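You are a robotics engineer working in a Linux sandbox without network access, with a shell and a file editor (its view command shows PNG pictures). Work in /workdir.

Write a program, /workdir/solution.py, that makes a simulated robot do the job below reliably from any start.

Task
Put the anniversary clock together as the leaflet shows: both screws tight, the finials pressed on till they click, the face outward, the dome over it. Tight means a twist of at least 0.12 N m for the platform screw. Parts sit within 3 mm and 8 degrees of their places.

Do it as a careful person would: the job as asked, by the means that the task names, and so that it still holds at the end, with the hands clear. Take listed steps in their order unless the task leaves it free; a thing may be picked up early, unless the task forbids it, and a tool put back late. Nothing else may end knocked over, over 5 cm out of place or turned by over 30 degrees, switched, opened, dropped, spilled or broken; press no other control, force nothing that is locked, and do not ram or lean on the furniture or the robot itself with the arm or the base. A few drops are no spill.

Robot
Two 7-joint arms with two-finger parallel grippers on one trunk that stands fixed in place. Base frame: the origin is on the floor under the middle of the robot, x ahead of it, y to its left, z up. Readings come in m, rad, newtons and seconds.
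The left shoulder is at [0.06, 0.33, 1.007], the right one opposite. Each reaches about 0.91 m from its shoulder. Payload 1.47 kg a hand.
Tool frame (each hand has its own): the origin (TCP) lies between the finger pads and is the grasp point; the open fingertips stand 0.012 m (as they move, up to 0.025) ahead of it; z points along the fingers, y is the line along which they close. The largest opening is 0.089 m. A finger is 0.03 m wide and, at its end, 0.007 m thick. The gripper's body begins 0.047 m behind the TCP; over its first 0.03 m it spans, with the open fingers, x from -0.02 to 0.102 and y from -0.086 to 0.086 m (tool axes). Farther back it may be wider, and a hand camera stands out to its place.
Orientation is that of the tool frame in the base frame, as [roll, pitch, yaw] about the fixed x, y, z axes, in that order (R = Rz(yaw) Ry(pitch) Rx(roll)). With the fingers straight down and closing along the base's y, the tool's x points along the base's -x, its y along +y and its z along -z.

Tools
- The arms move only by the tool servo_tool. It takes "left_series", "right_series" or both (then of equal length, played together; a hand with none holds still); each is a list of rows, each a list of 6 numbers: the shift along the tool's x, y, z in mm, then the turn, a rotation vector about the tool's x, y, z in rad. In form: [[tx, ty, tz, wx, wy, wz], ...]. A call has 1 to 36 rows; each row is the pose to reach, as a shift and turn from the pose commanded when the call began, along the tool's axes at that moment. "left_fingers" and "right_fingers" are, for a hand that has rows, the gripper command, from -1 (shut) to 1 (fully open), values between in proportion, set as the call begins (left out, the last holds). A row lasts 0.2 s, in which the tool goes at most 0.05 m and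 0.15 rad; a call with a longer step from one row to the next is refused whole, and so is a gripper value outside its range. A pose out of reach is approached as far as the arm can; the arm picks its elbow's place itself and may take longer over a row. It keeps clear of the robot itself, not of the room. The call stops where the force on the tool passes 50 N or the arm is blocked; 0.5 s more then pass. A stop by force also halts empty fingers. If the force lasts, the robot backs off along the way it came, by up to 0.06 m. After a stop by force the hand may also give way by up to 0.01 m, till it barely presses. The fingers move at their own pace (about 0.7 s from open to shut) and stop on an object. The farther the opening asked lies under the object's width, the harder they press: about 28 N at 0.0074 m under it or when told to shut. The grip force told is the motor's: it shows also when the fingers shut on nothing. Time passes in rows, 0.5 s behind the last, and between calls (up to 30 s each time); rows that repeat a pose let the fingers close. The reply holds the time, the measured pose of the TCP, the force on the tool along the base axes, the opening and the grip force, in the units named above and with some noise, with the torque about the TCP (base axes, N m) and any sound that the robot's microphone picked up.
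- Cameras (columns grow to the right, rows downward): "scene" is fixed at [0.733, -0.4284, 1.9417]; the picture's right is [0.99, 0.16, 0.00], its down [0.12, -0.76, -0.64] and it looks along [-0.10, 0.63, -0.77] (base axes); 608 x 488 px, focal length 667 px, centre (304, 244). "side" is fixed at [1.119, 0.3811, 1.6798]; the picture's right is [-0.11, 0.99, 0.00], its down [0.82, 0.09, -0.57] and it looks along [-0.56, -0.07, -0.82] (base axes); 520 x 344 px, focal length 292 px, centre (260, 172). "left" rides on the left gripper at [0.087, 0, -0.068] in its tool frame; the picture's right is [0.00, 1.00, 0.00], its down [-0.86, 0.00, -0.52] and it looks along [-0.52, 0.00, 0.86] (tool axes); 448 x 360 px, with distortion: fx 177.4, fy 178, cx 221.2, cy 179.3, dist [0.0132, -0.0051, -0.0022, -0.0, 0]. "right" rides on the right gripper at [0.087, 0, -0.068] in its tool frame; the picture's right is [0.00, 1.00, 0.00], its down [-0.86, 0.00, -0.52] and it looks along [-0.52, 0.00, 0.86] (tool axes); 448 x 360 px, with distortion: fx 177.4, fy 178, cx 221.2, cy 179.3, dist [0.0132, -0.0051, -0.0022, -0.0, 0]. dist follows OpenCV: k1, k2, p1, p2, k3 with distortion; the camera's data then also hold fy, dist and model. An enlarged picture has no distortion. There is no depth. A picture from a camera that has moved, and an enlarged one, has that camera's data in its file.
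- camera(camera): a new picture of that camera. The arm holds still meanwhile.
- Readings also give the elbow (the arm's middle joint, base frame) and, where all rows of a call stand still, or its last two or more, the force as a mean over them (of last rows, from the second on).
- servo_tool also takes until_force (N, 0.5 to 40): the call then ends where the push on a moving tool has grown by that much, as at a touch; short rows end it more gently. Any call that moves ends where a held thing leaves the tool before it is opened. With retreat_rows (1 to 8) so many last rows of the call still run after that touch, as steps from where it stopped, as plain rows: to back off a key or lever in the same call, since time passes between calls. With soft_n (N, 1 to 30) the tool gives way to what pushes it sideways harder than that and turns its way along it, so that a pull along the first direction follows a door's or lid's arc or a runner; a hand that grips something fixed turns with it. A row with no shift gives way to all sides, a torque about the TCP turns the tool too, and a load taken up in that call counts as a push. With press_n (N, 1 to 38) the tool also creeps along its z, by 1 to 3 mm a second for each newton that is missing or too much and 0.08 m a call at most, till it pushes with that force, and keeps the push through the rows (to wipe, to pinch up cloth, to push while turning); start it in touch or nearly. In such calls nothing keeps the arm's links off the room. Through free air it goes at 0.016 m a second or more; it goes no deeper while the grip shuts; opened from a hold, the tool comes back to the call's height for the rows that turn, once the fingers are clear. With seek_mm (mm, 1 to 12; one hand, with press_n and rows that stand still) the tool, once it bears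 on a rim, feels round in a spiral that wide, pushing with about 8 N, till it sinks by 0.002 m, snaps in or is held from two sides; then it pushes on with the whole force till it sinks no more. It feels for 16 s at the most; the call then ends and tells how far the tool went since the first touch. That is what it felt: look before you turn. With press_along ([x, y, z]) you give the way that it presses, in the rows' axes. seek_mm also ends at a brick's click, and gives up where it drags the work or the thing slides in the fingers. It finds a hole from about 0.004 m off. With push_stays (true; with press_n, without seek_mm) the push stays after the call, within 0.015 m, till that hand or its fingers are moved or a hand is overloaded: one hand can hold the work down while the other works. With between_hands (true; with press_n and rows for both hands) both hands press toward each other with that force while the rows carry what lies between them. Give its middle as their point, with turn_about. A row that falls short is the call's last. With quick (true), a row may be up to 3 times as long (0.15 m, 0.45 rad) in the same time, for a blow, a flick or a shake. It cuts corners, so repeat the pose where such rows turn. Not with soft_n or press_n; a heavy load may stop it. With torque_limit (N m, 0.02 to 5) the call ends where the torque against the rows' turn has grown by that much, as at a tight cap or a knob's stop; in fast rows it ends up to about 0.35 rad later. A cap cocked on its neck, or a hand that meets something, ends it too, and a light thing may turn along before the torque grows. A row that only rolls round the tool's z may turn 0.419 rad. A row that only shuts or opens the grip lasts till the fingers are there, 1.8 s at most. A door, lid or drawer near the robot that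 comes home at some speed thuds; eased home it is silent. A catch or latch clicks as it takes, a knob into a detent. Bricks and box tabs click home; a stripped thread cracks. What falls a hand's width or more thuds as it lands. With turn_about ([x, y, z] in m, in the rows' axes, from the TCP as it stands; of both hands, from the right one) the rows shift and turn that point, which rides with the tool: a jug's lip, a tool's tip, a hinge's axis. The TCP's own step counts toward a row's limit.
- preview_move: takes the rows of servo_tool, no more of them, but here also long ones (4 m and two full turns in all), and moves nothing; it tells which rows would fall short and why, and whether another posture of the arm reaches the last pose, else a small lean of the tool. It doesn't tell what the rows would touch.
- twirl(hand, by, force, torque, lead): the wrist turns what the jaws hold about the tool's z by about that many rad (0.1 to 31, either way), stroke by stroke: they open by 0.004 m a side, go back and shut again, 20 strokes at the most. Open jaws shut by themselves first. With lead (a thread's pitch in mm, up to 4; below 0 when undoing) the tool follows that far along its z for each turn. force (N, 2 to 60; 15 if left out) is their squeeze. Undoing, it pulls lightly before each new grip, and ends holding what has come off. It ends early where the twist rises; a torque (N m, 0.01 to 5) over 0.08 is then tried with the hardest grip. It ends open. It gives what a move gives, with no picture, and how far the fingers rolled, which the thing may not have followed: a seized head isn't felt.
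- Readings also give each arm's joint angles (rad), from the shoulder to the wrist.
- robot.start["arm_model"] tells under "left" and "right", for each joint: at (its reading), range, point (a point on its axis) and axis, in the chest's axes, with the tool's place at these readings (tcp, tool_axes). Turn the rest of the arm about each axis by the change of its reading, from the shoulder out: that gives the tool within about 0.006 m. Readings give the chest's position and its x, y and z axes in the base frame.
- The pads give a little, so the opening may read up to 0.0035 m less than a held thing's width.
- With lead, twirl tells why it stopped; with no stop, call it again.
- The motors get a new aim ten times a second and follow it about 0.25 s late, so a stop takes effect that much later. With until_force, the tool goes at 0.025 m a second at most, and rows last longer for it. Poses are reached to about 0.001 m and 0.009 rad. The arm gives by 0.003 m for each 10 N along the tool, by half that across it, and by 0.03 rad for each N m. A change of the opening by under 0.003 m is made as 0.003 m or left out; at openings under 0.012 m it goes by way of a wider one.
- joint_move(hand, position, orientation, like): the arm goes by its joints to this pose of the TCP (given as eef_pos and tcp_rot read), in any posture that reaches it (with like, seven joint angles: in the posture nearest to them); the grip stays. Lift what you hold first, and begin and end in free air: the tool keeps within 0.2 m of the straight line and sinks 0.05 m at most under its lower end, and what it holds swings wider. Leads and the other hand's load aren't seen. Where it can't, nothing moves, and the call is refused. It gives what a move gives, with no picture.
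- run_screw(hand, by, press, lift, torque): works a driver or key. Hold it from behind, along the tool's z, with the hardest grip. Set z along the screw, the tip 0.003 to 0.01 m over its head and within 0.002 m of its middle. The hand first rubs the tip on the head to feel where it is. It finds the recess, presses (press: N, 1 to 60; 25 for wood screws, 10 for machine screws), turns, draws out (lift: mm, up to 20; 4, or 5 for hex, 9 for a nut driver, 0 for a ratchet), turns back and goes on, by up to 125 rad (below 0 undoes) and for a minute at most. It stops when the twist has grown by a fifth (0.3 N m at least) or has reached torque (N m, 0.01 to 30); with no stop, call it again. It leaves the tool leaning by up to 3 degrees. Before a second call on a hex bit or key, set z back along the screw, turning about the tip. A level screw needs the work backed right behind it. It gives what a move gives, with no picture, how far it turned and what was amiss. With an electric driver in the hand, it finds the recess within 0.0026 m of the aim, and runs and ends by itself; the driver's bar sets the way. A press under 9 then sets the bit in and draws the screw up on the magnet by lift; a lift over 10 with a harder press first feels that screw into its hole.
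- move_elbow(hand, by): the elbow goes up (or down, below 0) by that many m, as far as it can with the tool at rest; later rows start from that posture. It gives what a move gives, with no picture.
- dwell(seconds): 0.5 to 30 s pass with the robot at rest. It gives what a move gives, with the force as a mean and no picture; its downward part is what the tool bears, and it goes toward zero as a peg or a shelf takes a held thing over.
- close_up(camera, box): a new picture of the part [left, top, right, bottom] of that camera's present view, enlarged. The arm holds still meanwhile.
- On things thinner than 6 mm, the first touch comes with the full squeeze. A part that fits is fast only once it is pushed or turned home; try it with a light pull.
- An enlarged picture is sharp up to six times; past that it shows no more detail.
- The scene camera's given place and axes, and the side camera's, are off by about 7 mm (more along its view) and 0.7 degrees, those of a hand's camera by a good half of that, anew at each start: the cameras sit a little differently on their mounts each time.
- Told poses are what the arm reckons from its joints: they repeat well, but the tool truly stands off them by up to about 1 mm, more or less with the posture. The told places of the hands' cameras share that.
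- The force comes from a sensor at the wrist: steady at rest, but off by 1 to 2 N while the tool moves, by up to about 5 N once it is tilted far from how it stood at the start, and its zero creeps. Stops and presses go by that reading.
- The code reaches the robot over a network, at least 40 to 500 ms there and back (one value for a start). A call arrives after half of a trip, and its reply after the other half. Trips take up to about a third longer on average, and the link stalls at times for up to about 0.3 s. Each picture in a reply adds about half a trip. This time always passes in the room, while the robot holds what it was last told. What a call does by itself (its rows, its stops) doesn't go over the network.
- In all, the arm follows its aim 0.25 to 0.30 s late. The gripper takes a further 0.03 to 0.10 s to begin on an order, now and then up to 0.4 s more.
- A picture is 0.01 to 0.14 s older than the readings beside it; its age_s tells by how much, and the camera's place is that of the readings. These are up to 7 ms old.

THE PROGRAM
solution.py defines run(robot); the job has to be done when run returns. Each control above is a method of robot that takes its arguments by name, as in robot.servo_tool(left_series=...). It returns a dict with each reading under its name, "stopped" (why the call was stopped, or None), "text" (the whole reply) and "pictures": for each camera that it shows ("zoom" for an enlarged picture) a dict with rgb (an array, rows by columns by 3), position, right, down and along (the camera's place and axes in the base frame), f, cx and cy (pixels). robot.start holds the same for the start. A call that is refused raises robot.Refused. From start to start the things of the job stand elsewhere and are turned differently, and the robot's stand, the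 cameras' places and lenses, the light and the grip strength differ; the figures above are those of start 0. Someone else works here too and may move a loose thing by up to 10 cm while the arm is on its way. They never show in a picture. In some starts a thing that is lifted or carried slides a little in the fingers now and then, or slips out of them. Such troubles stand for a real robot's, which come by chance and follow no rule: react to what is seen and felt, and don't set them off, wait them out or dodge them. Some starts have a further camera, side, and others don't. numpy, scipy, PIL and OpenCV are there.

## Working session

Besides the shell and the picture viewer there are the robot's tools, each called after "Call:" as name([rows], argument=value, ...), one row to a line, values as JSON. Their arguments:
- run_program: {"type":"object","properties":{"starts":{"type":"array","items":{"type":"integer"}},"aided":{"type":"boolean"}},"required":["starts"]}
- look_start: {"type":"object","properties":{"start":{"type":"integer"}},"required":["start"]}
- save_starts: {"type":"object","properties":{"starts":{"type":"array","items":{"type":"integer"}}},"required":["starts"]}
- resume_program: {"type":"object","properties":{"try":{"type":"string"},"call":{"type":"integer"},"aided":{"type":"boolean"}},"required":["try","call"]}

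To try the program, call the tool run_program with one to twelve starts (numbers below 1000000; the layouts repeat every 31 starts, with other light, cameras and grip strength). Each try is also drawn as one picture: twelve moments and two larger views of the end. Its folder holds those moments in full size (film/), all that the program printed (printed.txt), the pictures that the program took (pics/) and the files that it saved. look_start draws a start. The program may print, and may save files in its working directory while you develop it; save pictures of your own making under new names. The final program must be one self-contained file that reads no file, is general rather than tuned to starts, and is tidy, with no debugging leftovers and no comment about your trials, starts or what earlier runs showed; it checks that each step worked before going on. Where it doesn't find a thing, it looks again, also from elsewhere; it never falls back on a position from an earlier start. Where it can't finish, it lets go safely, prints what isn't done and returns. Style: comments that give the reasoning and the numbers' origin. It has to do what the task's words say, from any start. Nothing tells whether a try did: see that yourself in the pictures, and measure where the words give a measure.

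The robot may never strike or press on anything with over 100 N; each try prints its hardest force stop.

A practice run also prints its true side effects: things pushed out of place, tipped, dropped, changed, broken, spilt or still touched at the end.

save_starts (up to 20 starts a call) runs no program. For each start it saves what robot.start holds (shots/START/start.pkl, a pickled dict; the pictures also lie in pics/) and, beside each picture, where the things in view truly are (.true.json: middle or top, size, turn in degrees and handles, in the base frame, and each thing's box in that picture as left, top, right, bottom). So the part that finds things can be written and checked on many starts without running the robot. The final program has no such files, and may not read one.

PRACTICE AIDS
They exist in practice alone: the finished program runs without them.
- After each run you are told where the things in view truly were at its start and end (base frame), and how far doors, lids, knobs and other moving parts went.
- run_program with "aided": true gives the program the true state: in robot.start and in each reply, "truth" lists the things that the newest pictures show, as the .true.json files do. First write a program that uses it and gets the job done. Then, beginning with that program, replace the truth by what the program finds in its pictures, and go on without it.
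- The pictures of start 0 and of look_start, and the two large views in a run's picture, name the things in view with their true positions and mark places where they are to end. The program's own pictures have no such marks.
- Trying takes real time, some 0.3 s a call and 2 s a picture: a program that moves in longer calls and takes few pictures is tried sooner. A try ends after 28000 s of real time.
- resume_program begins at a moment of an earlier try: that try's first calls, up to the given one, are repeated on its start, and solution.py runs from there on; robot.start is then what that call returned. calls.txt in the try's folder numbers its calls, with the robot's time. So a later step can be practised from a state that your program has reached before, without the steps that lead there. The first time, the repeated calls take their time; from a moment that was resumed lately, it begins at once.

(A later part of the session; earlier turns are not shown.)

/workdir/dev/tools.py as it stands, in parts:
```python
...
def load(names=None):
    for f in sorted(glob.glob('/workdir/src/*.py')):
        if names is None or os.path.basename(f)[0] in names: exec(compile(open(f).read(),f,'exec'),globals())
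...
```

```bash
cd /workdir && cat src/g_find.py
```

```text
# ---------------------------------------------------------------- finding things on the table

class Chart:
    """A level square as a picture: its columns run along the base's x, its rows along y."""

    def __init__(self, centre, half, step):
        self.step, self.z, self.n = step, centre[2], 2 * int(half / step) + 1
        self.corner = np.array(centre[:2]) - step * (self.n // 2)

    def place(self, pixels):
        pixels = np.asarray(pixels, float)
        return np.concatenate([self.corner + self.step * pixels, np.full((*pixels.shape[:-1], 1), self.z)], -1)

    def places(self):
        return self.place(np.stack(np.meshgrid(np.arange(self.n), np.arange(self.n)), -1))

    def about(self, point, half):
        """The rows and columns round a point."""
        column, row = np.clip((point[:2] - self.corner) / self.step, 0, self.n - 1)
        return tuple(slice(max(int(c - half / self.step), 0), int(c + half / self.step) + 1) for c in (row, column))

    def lay(self, view, image):
        """An image of that view, as if all that it shows were painted on the square; zero where it shows nothing."""
        return cv2.remap(image, view.project(self.places).astype(np.float32), None, cv2.INTER_LINEAR)

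    def cast(self, view, points):
        """Where points come to lie in such an image."""
        eye = view.pose[:3, 3]
        on_square = eye + (points - eye) * ((self.z - eye[2]) / np.minimum(points[:, 2:] - eye[2], -0.02))
        return (on_square[:, :2] - self.corner) / self.step


def paint(image, pixels, value, margin=0):
    ring = cv2.convexHull((np.clip(pixels, -3e4, 3e4) * 16).astype(np.int32))
    cv2.fillConvexPoly(image, ring, value, cv2.LINE_8, 4)
    if margin:
        cv2.polylines(image, [ring], True, value, max(int(2 * margin), 1), cv2.LINE_8, 4)


def grown(mask, by):
    size = 2 * int(round(by)) + 1
    return cv2.dilate(mask.astype(np.uint8), cv2.getStructuringElement(cv2.MORPH_ELLIPSE, (size, size))) > 0


def blueness(view):
    """From 0 to 1. Blue exceeds red by 0.14 of their sum on the boards, and by 0.02 at most on table and walls."""
    r, _, b = cv2.split(view.smooth)
    ratio = (b - r) / (b + r + 16)
    return np.clip((ratio - np.percentile(ratio, 70) - 0.03) / 0.05, 0, 1)


def find_boards(views, height):
    """Poses of the left and the right board, to about 10 mm; None unless both show."""
    chart = Chart([0.5, 0, height], 1.0, 5 * MM)
    blue = np.max([chart.lay(view, blueness(view)) for view in views], axis=0)
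    small = Chart([0, 0, 0], 0.23, chart.step)
    yaws, scores = np.radians(np.arange(0, 90, 2)), []
    for yaw in yaws:
        out = (np.abs(apply(turn(z=-yaw), small.places))[..., :2].max(-1) - 0.1325).astype(np.float32)
        inside, rim = out < 0, (out > 0) & (out < 0.03)
        scores.append(cv2.filter2D(blue, -1, np.float32(inside / inside.sum() - rim / rim.sum())))
    score, found = np.max(scores, axis=0), []
    for _ in range(2):
        row, column = np.unravel_index(score.argmax(), score.shape)
        if score[row, column] < 0.35:
            return None
        found.append((chart.place([column, row]), yaws[np.array(scores)[:, row, column].argmax()], score[row, column]))
        score[lengths(chart.places - found[-1][0]) < 0.27] = 0
    left, right = sorted(found, key=lambda board: -azimuth(board[0]))
    return [max((shift(*place) @ turn(z=yaw) @ quarter for quarter in spins(4)), key=lambda T: T[:3, 0] @ (right[0] - left[0]))
            for place, yaw, _ in (left, right)]


def match_kernel(image, chart, half, shape, yaws):
    """The best score and pose of a level pattern; shape gives its weights from x and y in its own frame."""
    places, best = Chart([0, 0, 0], half, chart.step).places, (-np.inf, None)
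    for yaw in yaws:
        x, y, _ = np.moveaxis(apply(turn(z=-yaw), places), -1, 0)
        within, without = shape(x, y)
        scores = cv2.filter2D(image, -1, np.float32(within / within.sum() - without / without.sum()),
                              borderType=cv2.BORDER_CONSTANT)
        if scores.max() > best[0]:
            best = scores.max(), shift(*chart.place(np.unravel_index(scores.argmax(), scores.shape)[::-1])) @ turn(z=yaw)
    return best


def rough_poses(kind, steps=1):
    """The ways in which a part may be met with, so many times 15 degrees apart."""
    rests = list(kind.rests) + {
        "face": [np.eye(4)],    # in its holder
        "platform": [raised(kind.rests[0], 0.0095), kind.resting(10), kind.resting(20, 90)]}.get(kind.name, [])
    return [yaw @ rest for rest in rests for yaw in ROUND[:1 if kind.round and abs(rest[2, 2]) > 0.999 else None:steps]]


class Search:
    """Views laid onto one chart of the table, in which parts are told by their silhouettes.

    What stands out from the ground is its redness, (r - g) / (r + g). Counted from the green table's,
    it is -0.02 on the boards, 0.035 on steel and paper and over 0.07 on brass and wood.
    """

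    def __init__(self, world, views, centre, half, step):
        self.world, self.chart = world, Chart([*centre[:2], world.table + 4 * MM], half, step)
        self.views, self.red, self.open = views, [], []
        for view in views:
            # The hand fills the picture from 9 degrees under the camera's axis down.
            shown = view.rgb.any(2) & (np.arange(view.size[1])[:, None] < view.centre[1] + 0.16 * view.f)
            steep = lengths(self.chart.places - view.pose[:3, 3]) < 1.7 * (view.pose[2, 3] - self.chart.z)
            red = self.chart.lay(view, view.tones[..., 2]) - view.eye.table_red
            # The table's own tint drifts by up to 0.02 with the angle of view.
            cells = cv2.resize(red, None, fx=step / 0.009, fy=step / 0.009, interpolation=cv2.INTER_AREA)
            self.red.append(red - cv2.resize(np.clip(ndimage.percentile_filter(cells, 30, 9), -0.003, 0.02), red.shape))
            self.open.append(np.float32((self.chart.lay(view, np.float32(shown)) > 0.99) & steep))

    def keep_to(self, top):
        """Heed only what lies within this outline of the table's top."""
        mask = np.zeros_like(self.open[0])
        paint(mask, (top - self.chart.corner) / self.chart.step, 1)
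        self.open = [weights * mask for weights in self.open]

    def explain(self, thing, margin=2 * MM):
        """From now on, pass over the pixels that a known thing accounts for."""
        for view, weights in zip(self.views, self.open):
            left = np.ones_like(weights)
            for piece in thing.solid.pieces:
                ground = piece.stuff == BLUE
                paint(left, self.chart.cast(view, apply(thing.pose, piece.points)), int(ground),
                      0 if ground else margin / self.chart.step)
            weights *= left

    def clues(self, k, steel, window=np.s_[:]):
        """+1 where view k shows that stuff, -1 where it shows bare ground, 0 where it can't tell."""
        scale = ([0.008, 0.028, 0.06, 0.09], [-1, 1, 1, -0.5]) if steel else ([0.008, 0.03, 0.07], [-1, 0.7, 1])
        return np.float32(np.interp(self.red[k][window], *scale) * self.open[k][window])

    def mean_red(self):
        return np.float32(sum(np.clip(red, -0.03, 0.06) * weights for red, weights in zip(self.red, self.open))
                          / np.maximum(sum(self.open), 1))

    # ------------------------------------------------------------ the large things

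    def table_top(self):
        bare = np.uint8((self.mean_red() < 0.015) & (sum(self.open) > 0))
        labels, _ = ndimage.label(~grown(bare == 0, 0.01 / self.chart.step))
        largest = grown(labels == np.bincount(labels[labels > 0]).argmax(), 0.008 / self.chart.step)
        return self.chart.place(cv2.convexHull(cv2.findNonZero(np.uint8(largest)))[:, 0])[:, :2]

    def leaflet(self):
        """By its lower edge: paper behind it, and bare table before it and beyond its ends."""
        def shape(x, y):
            sheet = (np.abs(x) < 0.21) & (y > 0) & (y < 0.025)
            return sheet, (np.abs(x) < 0.25) & (np.abs(y) < 0.025) & ~sheet

        facing = azimuth(self.world.centre[:3, 0])
        score, pose = match_kernel(self.mean_red(), self.chart, 0.26, shape, facing + np.radians(np.arange(-30, 31, 1.5)))
        prior = belief([0.02, 0.01, 0.002, 0.03, 0.002, 0.05])
        return score > 0.02 and Thing(LEAFLET, fit(LEAFLET, raised(pose, -4 * MM), self.views, prior, (), 0.015, spacing=10)[0])

    def dome(self):
        """By the brass ring at its foot; the glass hardly shows."""
        def shape(x, y):
            off = np.abs(np.hypot(x, y) - 0.063)
            return off < 0.002, (off > 0.005) & (off < 0.009)

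        score, pose = match_kernel(self.mean_red(), self.chart, 0.075, shape, [0])
        pose[2, 3] = self.world.ground(apply(pose, DOME.points)).max()
        pose, share = fit(DOME, pose, self.views_of(pose[:3, 3], 0.06), reach=0.01, rounds=6)
        return score > 0.008 and share > 0.3 and part("dome", pose)

    # ------------------------------------------------------------ the parts

    def agreement(self, places):
        """From -1 to 1: how much the views agree that something not yet explained is at these places."""
        total, count = 0, 0
        for view, red, weights in zip(self.views, self.red, self.open):
            at = np.float32(self.chart.cast(view, places.reshape(-1, 3)).reshape(*places.shape[:-1], 2))
            red, weights = (cv2.remap(image, at, None, cv2.INTER_LINEAR) for image in (red, weights))
            total, count = total + np.clip((red - 0.018) / 0.01, -1, 1) * weights, count + weights
        return np.float32(total / np.maximum(count, 1.4))

    def sites(self):
        """Where the views agree on something low over the ground, the bulkiest first."""
        step, sites = self.chart.step, []
        for height in (4 * MM, 22 * MM):
            places = self.chart.places.copy()
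            places[..., 2] = self.world.ground(places) + height
            filled = np.float32(cv2.GaussianBlur(self.agreement(places), (0, 0), 1.5 * MM / step) > 0.5)
            bulk = cv2.GaussianBlur(filled, (0, 0), 6 * MM / step) * filled
            peaks = (bulk == ndimage.maximum_filter(bulk, int(0.014 / step))) & (bulk > 0.06)
            sites += list(places[peaks][np.argsort(-bulk[peaks])])
        return sites

    def views_of(self, point, radius):
        """The nearest three views in which something round a point is still open to question."""
        window = self.chart.about(point, radius)
        views = [view for view, weights in zip(self.views, self.open) if weights[window].mean() > 0.15]
        return sorted(views, key=lambda view: norm(view.pose[:3, 3] - point))[:3]

    def match(self, solid, poses, reach):
        """The best of these poses, each shifted by up to reach: by what area the views favour it, and the pose."""
        chart, r, best = self.chart, int(reach / self.chart.step), (0.0, None)
        middle = apply(poses[0], solid.middle)
        shown = [self.views.index(view) for view in self.views_of(middle, solid.radius)]
        window = chart.about(middle, 2.5 * solid.radius + reach + 0.01)
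        corner = np.array([window[1].start, window[0].start])
        clues = {k: self.clues(k, solid is SCREW, window) for k in shown}
        pieces = [piece for piece in solid.pieces if piece.stuff != HOLE]
        points, cuts = np.vstack([piece.points for piece in pieces]), np.cumsum([len(piece.points) for piece in pieces])
        for T in poses:
            gain = np.zeros((2 * r + 1,) * 2)
            for k in shown:
                pixels = chart.cast(self.views[k], apply(T, points)) - corner
                low, high = np.floor(pixels.min(0)).astype(int), np.ceil(pixels.max(0)).astype(int) + 1
                if (low >= r).all() and (high + r <= clues[k].shape[::-1]).all():
                    mask = np.zeros((high - low)[::-1], np.float32)
                    for ring in np.split(pixels - low, cuts[:-1]):
                        paint(mask, ring, 1)
                    gain += cv2.matchTemplate(clues[k][low[1] - r:high[1] + r, low[0] - r:high[0] + r], mask, cv2.TM_CCORR)
            gain *= chart.step ** 2 / max(len(shown), 1)
            if gain.max() > best[0]:
                row, column = np.unravel_index(gain.argmax(), gain.shape)
                best = gain.max(), shift((column - r) * chart.step, (row - r) * chart.step) @ T
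        return best

    def identify(self, site, kinds):
        """The part that accounts best for what shows at a site, if its edges bear it out."""
        foot, rivals = shift(*site[:2], self.world.ground(site)), []
        for kind in kinds:
            solid = kind.solid
            _, T = self.match(solid, [foot @ pose for pose in rough_poses(kind)], 0.6 * solid.radius + 4 * MM)
            if T is not None:
                about = shift(*apply(T, solid.middle))
                lift = self.world.ground(about[:3, 3]) - foot[2, 3]
                rivals.append((*self.match(solid, [raised(about @ turn(z=a) @ inv(about) @ T, lift)
                                                   for a in (0, -0.09, 0.09)], 5 * MM), kind))
        best = 0.0, None
        for gain, T, kind in sorted(rivals, key=lambda rival: -rival[0]):
            if gain > max(best[0], 15 * MM ** 2):
                middle, small = apply(T, kind.solid.middle), kind.solid.radius < 0.02
                prior = belief([0.004] * 3 + [0.03 if small else 0.3] * 2 + [0.3], inv(T) @ shift(*middle))
                T, share = fit(kind.solid, T, self.views_of(middle, kind.solid.radius), prior,
                               self.world.near(middle, kind.solid.radius + 0.06), 5 * MM, spacing=3)
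                if share > 0.35 and gain * share ** 2 > best[0]:
                    best = gain * share ** 2, part(kind.name, T)
        return best[1]

    def parts(self, kinds):
        """Find one part after another; the caller explains each before it asks for the next."""
        for site in self.sites():
            for _ in range(3):
                near = site + Chart([0, 0, 0], 2 * MM, MM).places
                thing = self.agreement(near).mean() > 0.3 and self.identify(site, kinds)
                if not thing:
                    break
                yield thing
```

```bash
cd /workdir && cat dev/e2.py dev/e1.py dev/tools.py dev/fv.py dev/t6.py; python - <<'E'
import json,glob
for s in range(20):
    f=glob.glob('/workdir/shots/%d/pics/*scene*.true.json'%s)[0]
    t=json.load(open(f)); t=t['things'] if isinstance(t,dict) and 'things' in t else t
    print(s,[(x['name'],x.get('yaw')) for x in t if x['name'] in('clock base','clock movement')], [k for k in (json.load(open(f)).keys() if isinstance(json.load(open(f)),dict) else [])])
E
```

```text
class Dev(Noting,Job): pass
def dump(v,name,**k): pickle.dump(dict(rgb=v.rgb,f=v.f,c=v.centre,told=v.told,off=v.eye.offset,**k),open(name+'.pkl','wb'))
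def run(robot):
    j,_=begin(Dev,robot); t0=time.time(); tr=list(robot.start['truth']['things'] if isinstance(robot.start['truth'],dict) else robot.start['truth'])
    poses=find_boards([View(p,Eye()) for c,p in robot.start['pictures'].items() if c not in HANDS],.748)
    W=j.world=World(.74); W.unseen=.29; W.boards=[Thing(b,T) for b,T in zip((LEFT_BOARD,RIGHT_BOARD),poses)]
    for a in j.arms: j.unwind(a)
    n=0; used=[]
    def more():
        t=j.robot.truth; t=t['things'] if isinstance(t,dict) else t
        tr.extend(x for x in t if not any(x['name']==y['name'] and norm(np.array(x['centre'])-y['centre'])<.003 for y in tr))
    for along in (-.28,0,.28):
        p=apply(W.centre,[along,.02,0]); arm=min(j.arms,key=lambda a:norm(a.shoulder-p)); vs=[]
        if arm not in used: used.append(arm)
        for k in range(2):
            j.travel(arm,j.vantage(arm,p,.02,vs,distance=.42,slant=.4,bearings=(-.25,)),opening=FULL_OPENING)
            vs.append(j.panorama(arm)); dump(vs[-1],'pan%d'%n,arm=arm.name,w=arm.opening,boards=poses); n+=1
            j.robot.camera(camera=arm.name); more()
    g=lambda nm:next((np.array(t['centre']) for t in tr if nm in t['name']),None)
    pickle.dump(tr,open('truth.pkl','wb'))
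    b=g('clock base'); d=g('dome')
    if b is None or d is None: print('no base/dome'); return
    W.parts=[part('base',shift(b[0],b[1],.74)),part('dome',shift(d[0],d[1],.745))]
    W.scenery=[Thing(LEAFLET,W.centre@shift(x,.17,-.008)) for x in (-.2,.2)]; W.unseen=.09
    for arm in used[::-1]:
        vs=[]
        for k in range(3):
            try: vs.append(j.look(arm,np.r_[b[:2],.775],.075,vs))
            except Trouble as e: print(e); break
            dump(vs[-1],'base_%s%d'%(arm.name,k),arm=arm.name,w=arm.opening)
            w=(.06,.03,.012)[k]; arm.grip(w)
            dump(j.snap(arm,apply(arm.pose,[0,0,.008]),w/2+.022),'fing_%s%d'%(arm.name,k),arm=arm.name,w=arm.opening)
    print('t',round(time.time()-t0))
def run(robot):
    j,s=begin(Dev,robot); arm=j.arms[1]
    arm.go(raised(arm.pose,.05),opening=.089)
    scr=[p for p in j.world.parts if p.kind.name=='screw'][0]; seat=j.seats[8]
    j.world.shift_with_load(j.fitted['base'],shift(-.001,-.0015)@j.fitted['base'].pose)
    scr.pose=j.goal(seat); scr.host=j.fitted['base']; seat.thing=scr
    d=part('screwdriver',frame([.589,-.2074,.7552],[0,1,.12],UP)); j.world.parts.append(d)
    seats(j,[10,11,12,13,14])
import glob,pickle,sys,os,time
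def load(names=None):
    for f in sorted(glob.glob('/workdir/src/*.py')):
        if names is None or os.path.basename(f)[0] in names: exec(compile(open(f).read(),f,'exec'),globals())
def overlay(view,items,sc=1,others=()):
    im=cv2.resize(view.rgb[:,:,::-1].copy(),None,fx=sc,fy=sc,interpolation=cv2.INTER_CUBIC)
    for solid,T in items:
        pl,n,wi,wo=outline(view,solid,T,others,3)
        for p,w in zip(view.project(apply(T,pl)),wi):
            cv2.circle(im,(int(round(((p[0]+.5)*sc-.5)*16)),int(round(((p[1]+.5)*sc-.5)*16))),8,[(255,0,255),(0,0,255),(0,255,0),(0,255,255),(0,0,255),(255,255,255)][w%6],-1,cv2.LINE_AA,4)
    return im
def montage(ims,n,f='/tmp/a.png',sc=1):
    h=max(i.shape[0] for i in ims); w=max(i.shape[1] for i in ims)
    ims=[np.pad(i,((0,h-i.shape[0]),(0,w-i.shape[1]),(0,0))) for i in ims]
    while len(ims)%n: ims.append(np.zeros_like(ims[0]))
    m=np.vstack([np.hstack(ims[i:i+n]) for i in range(0,len(ims),n)])
    cv2.imwrite(f,m if sc==1 else cv2.resize(m,None,fx=sc,fy=sc,interpolation=cv2.INTER_AREA))
def pk(f): return pickle.load(open(f,'rb'))
def joint(models,params,groups,eyes,free,iters=6,reach0=12,fixed_eyes=False,verbose=True):
    """groups: list of [modelname, T, views, doubt, others]; fits poses, eye offsets and the free geometry params together."""
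    guess=[g[1] for g in groups]; p0=dict(params)
    for it in range(iters):
        reach=int(max(3,reach0*0.6**it)); ng=len(groups); N=6*ng+6*len(eyes)+len(free)
        H=np.zeros((N,N)); gv=np.zeros(N); res=[]
        base={n:models[n](params) for n in {g[0] for g in groups}}
        pert={n:[models[n]({**params,k:params[k]+0.1}) for k in free] for n in base}
        for gi,(name,T,views,doubt,others) in enumerate(groups):
            s=slice(6*gi,6*gi+6); H[s,s]+=np.diag(1/doubt**2); gv[s]-=to_row(inv(guess[gi])@T)/doubt**2
            for v in views:
                b=outline(v,base[name],T,others,4)
                if len(b[0])<4: continue
                off,w,J,Jc=edge_equations(v,T,b,reach)
                A=np.zeros((len(off),N)); A[:,s]=J
                if not fixed_eyes: e=eyes.index(v.eye); A[:,6*ng+6*e:6*ng+6*e+6]=Jc
                C=inv(v.pose)@T
                own=np.argmin([np.abs(p.distance(b[0]))+(p.stuff!=b[2])*1. for p in base[name].pieces],0)
                sup=lambda S:np.array([(v.pixels(apply(C,p.points))@b[1].T).max(0) for p in S.pieces])[own,np.arange(len(own))]
                s0=sup(base[name])
                for k in range(len(free)): A[:,N-len(free)+k]=(sup(pert[name][k])-s0)/0.1
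                res.append(off[w>.3]); w=w/(1+(off/(0.3*reach))**2)/(0.5*reach)
                H+=A.T@(A*w[:,None]); gv+=A.T@(w*off)
        for e,eye in enumerate(eyes):
            s=slice(6*ng+6*e,6*ng+6*e+6); d=np.array([.004]*3+[.007]*3); H[s,s]+=np.diag(1/d**2)
            if not fixed_eyes: gv[s]-=to_row(eye.offset)/d**2
        for k,n in enumerate(free): i=N-len(free)+k; H[i,i]+=1; gv[i]-=params[n]-p0[n]
        x=np.linalg.solve(H,gv); sd=np.sqrt(np.diag(np.linalg.inv(H)))
        for gi,g in enumerate(groups): g[1]=g[1]@from_row(x[6*gi:6*gi+6])
        for e,eye in enumerate(eyes): eye.offset=eye.offset@from_row(x[6*ng+6*e:6*ng+6*e+6])
        for k,n in enumerate(free): params[n]+=x[N-len(free)+k]
        r=np.concatenate(res)
    if verbose:
        print('median |res| px %.2f'%np.median(np.abs(r)),'n',len(r))
        if not fixed_eyes:
            for e,eye in enumerate(eyes): print(' eye',(to_row(eye.offset)*1000).round(2),'sd',(sd[6*ng+6*e:6*ng+6*e+6]*1000).round(2))
        print(' ',', '.join('%s=%.2f(%.2f)'%(n,params[n],sd[N-len(free)+k]) for k,n in enumerate(free)))
def hough(views,T,rs,zs,arc=1.3):
    A=np.zeros((len(zs),len(rs)))
    for v in views:
        g=cv2.GaussianBlur(np.log(v.rgb.astype(np.float32)+20),(0,0),.8); m=np.sqrt((cv2.Sobel(g,-1,1,0)**2+cv2.Sobel(g,-1,0,1)**2).sum(2)); m=np.minimum(m,.8)
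        a=azimuth(apply(inv(T),v.pose[:3,3]))+np.linspace(-arc,arc,40)
        R,Z,Aa=np.meshgrid(rs,zs,a); P=np.stack([R*np.cos(Aa),R*np.sin(Aa),Z],-1)*MM
        uv=v.project(apply(T,P)).astype(np.float32).reshape(len(zs),-1,2)
        A+=cv2.remap(m,uv,None,cv2.INTER_LINEAR).reshape(R.shape).mean(2)
    A=(A-A.min())/(A.max()-A.min()); im=cv2.applyColorMap((A[::-1]*255).astype(np.uint8),cv2.COLORMAP_INFERNO)
    pk_=np.argwhere((A==ndimage.maximum_filter(A,7))&(A>.45)); print([(round(float(rs[j]),1),round(float(zs[i]),1),round(float(A[i,j]),2)) for i,j in pk_])
    return im
def loadview(f,eye=None):
    d=pk(f); e=eye or Eye(); 
    if eye is None: e.offset=d['off']
    T=d['told']; return View(dict(rgb=d['rgb'],f=d['f'],cx=d['c'][0],cy=d['c'][1],position=T[:3,3],along=T[:3,2],right=T[:3,0]),e)
def facing(v,T,xs,ys,ppm=8):
    """rectify on the plane through T's z axis that faces the camera; columns = z (mm), rows = across"""
    F=frame(T[:3,3],T[:3,2],np.cross(T[:3,2],v.pose[:3,3]-T[:3,3]))
    Z,X=np.meshgrid(np.arange(xs[0],xs[1],1/ppm),np.arange(ys[0],ys[1],1/ppm))
    uv=v.project(apply(F,np.stack([X,0*X,Z],-1)*MM)).astype(np.float32); im=cv2.remap(v.rgb[:,:,::-1].copy(),uv,None,cv2.INTER_CUBIC)
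    for z in range(int(np.ceil(xs[0]/10))*10,xs[1],10):
        for x in range(int(np.ceil(ys[0]/5))*5,ys[1],5): cv2.circle(im,(int((z-xs[0])*ppm),int((x-ys[0])*ppm)),1,(0,0,255),-1)
        cv2.putText(im,str(z),(int((z-xs[0])*ppm),12),0,.4,(0,0,255))
    return im
import json
def truth(s):
    out=[]
    for f in sorted(glob.glob('/workdir/shots/%d/pics/*.true.json'%s)):
        t=json.load(open(f)); t=t['things'] if isinstance(t,dict) else t
        out+=[x for x in t if not any(x['name']==y['name'] and x['centre']==y['centre'] for y in out)]
    return out
exec(open('/workdir/dev/tools.py').read()); load(); np.set_printoptions(precision=2,suppress=True,linewidth=200)
def views(s,run='036'):
    eyes={h:Eye() for h in HANDS}; out={}
    for f in sorted(glob.glob('/workdir/runs/%s_start%d/*.pkl'%(run,s))):
        if not os.path.basename(f).startswith(('pan','base_','fing_')): continue
        d=pk(f); v=loadview(f,eyes[d['arm']]); v.arm=d['arm']; v.w=d['w']; v.hidden_by=[(fingers(min(d['w'],.089)),v.tool)]; out[os.path.basename(f)[:-4]]=v
    return eyes,out
def tru(s,run='036'): return pk('/workdir/runs/%s_start%d/truth.pkl'%(run,s))
exec(open('/workdir/dev/fv.py').read())
NAMES={'clock base':'base','pendulum':'pendulum','pendulum weight':'weight','pillar':'pillar','platform':'platform','clock movement':'movement','clock face':'face','clear dome':'dome','platform screw':'screw','finial':'finial','stubby screwdriver':'screwdriver'}
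FIXED=belief([1e-5]*6)
ims=[]
for s in map(int,sys.argv[1:]):
    eyes,V=views(s); pans=[v for k,v in V.items() if k.startswith('pan')]; t0=time.time()
    poses=find_boards(pans,.748)
    S=[Sighting(b,T,belief([.02,.02,.02,1e-3,1e-3,.1]),pans) for b,T in zip((LEFT_BOARD,RIGHT_BOARD),poses)]
    F=[]
    for k,v in V.items():
        if k.startswith('fing'): F.append(Sighting(v.hidden_by[0][0],v.tool,FIXED,[v])); v.hidden_by=[]
    calibrate(S,.014,6); calibrate(S+F,.006,6)
    W=World(np.mean([x.pose[2,3] for x in S])-.007); W.boards=[Thing(x.solid,x.pose) for x in S]
    ring=np.vstack([apply(b.pose,b.solid.cloud*1.15) for b in W.boards])
    for e in eyes.values():
        r=[v.tones[...,2][tuple(p[v.inside(p)].astype(int).T[::-1])] for v in pans if v.eye is e for p in [v.project(ring)]]
        if r: e.table_red=np.percentile(np.concatenate(r),40)
    c=Search(W,pans,W.centre[:3,3],.7,.004); top=c.table_top(); c.keep_to(top)
    for b in W.boards: c.explain(b)
    L=c.leaflet(); T0=L.pose; L.pose,sh=fit(LEAFLET,L.pose,pans,belief([.02,.01,.002,.05,.002,.05]),reach=.015,spacing=10)
    print(s,end=':')
    Q=Search(W,pans,W.centre[:3,3],.6,.0015); Q.keep_to(top)
    for b in W.boards: Q.explain(b)
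    Q.explain(L,.008); found=[]
    def add(t):
        t.pose=t.pose if t.kind.name!='dome' else fit(t.solid,t.pose,pans,FREE,reach=.008)[0]; W.parts.append(t); Q.explain(t)
        tr=[x for x in tru(s) if NAMES.get(x['name'])==t.kind.name]; x=min(tr,key=lambda x:norm(t.middle-x['centre']),default=None)
        ok=x and norm(t.middle-x['centre'])<.005; print(' %s %.0f/%.2f'%(t.kind.name[:6],*getattr(t,'score',(0,0)))+(' t%.0f/%d'%(np.degrees(angle(t.pose[:3,2],UP)),x['tilt']) if ok and t.kind.name not in('weight','screw','screwdriver','finial') and abs(np.degrees(angle(t.pose[:3,2],UP))-x['tilt'])>3 else '')+('' if ok else ' <%s>'%t.middle.round(3).tolist()),end=';')
    for t in Q.parts([KINDS['base']]): add(t); break
    d=Q.dome(); add(d)
    for t in Q.parts([k for n,k in KINDS.items() if n not in('base','dome')]): add(t)
    print('  n',len(W.parts),'time %.0f'%(time.time()-t0))
    im=cv2.applyColorMap(np.clip((Q.mean_red()+.03)/.09*255,0,255).astype(np.uint8),cv2.COLORMAP_TURBO); im[sum(Q.open)==0]=0; ims.append(im)
montage(ims,min(3,len(ims)),sc=.8)
0 [('clock base', -159.0), ('clock movement', 140.0)] ['time_s', 'things']
1 [('clock base', 75.0), ('clock movement', 31.0)] ['time_s', 'things']
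2 [('clock base', -167.0), ('clock movement', -172.0)] ['time_s', 'things']
3 [('clock base', 95.0), ('clock movement', -12.0)] ['time_s', 'things']
4 [('clock base', 78.0), ('clock movement', -84.0)] ['time_s', 'things']
5 [('clock base', -54.0), ('clock movement', 92.0)] ['time_s', 'things']
6 [('clock base', 23.0), ('clock movement', -160.0)] ['time_s', 'things']
7 [('clock base', -79.0), ('clock movement', 9.0)] ['time_s', 'things']
8 [('clock base', 91.0), ('clock movement', 94.0)] ['time_s', 'things']
9 [('clock base', -40.0), ('clock movement', -174.0)] ['time_s', 'things']
10 [('clock base', -109.0), ('clock movement', 114.0)] ['time_s', 'things']
11 [('clock base', 94.0), ('clock movement', -85.0)] ['time_s', 'things']
12 [('clock base', 108.0), ('clock movement', 163.0)] ['time_s', 'things']
13 [('clock base', -156.0), ('clock movement', -45.0)] ['time_s', 'things']
14 [('clock base', -12.0), ('clock movement', 28.0)] ['time_s', 'things']
15 [('clock base', 85.0), ('clock movement', -176.0)] ['time_s', 'things']
16 [('clock base', -78.0), ('clock movement', -12.0)] ['time_s', 'things']
17 [('clock base', -135.0), ('clock movement', 125.0)] ['time_s', 'things']
18 [('clock base', -109.0), ('clock movement', -10.0)] ['time_s', 'things']
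19 [('clock base', -2.0), ('clock movement', -145.0)] ['time_s', 'things']
```

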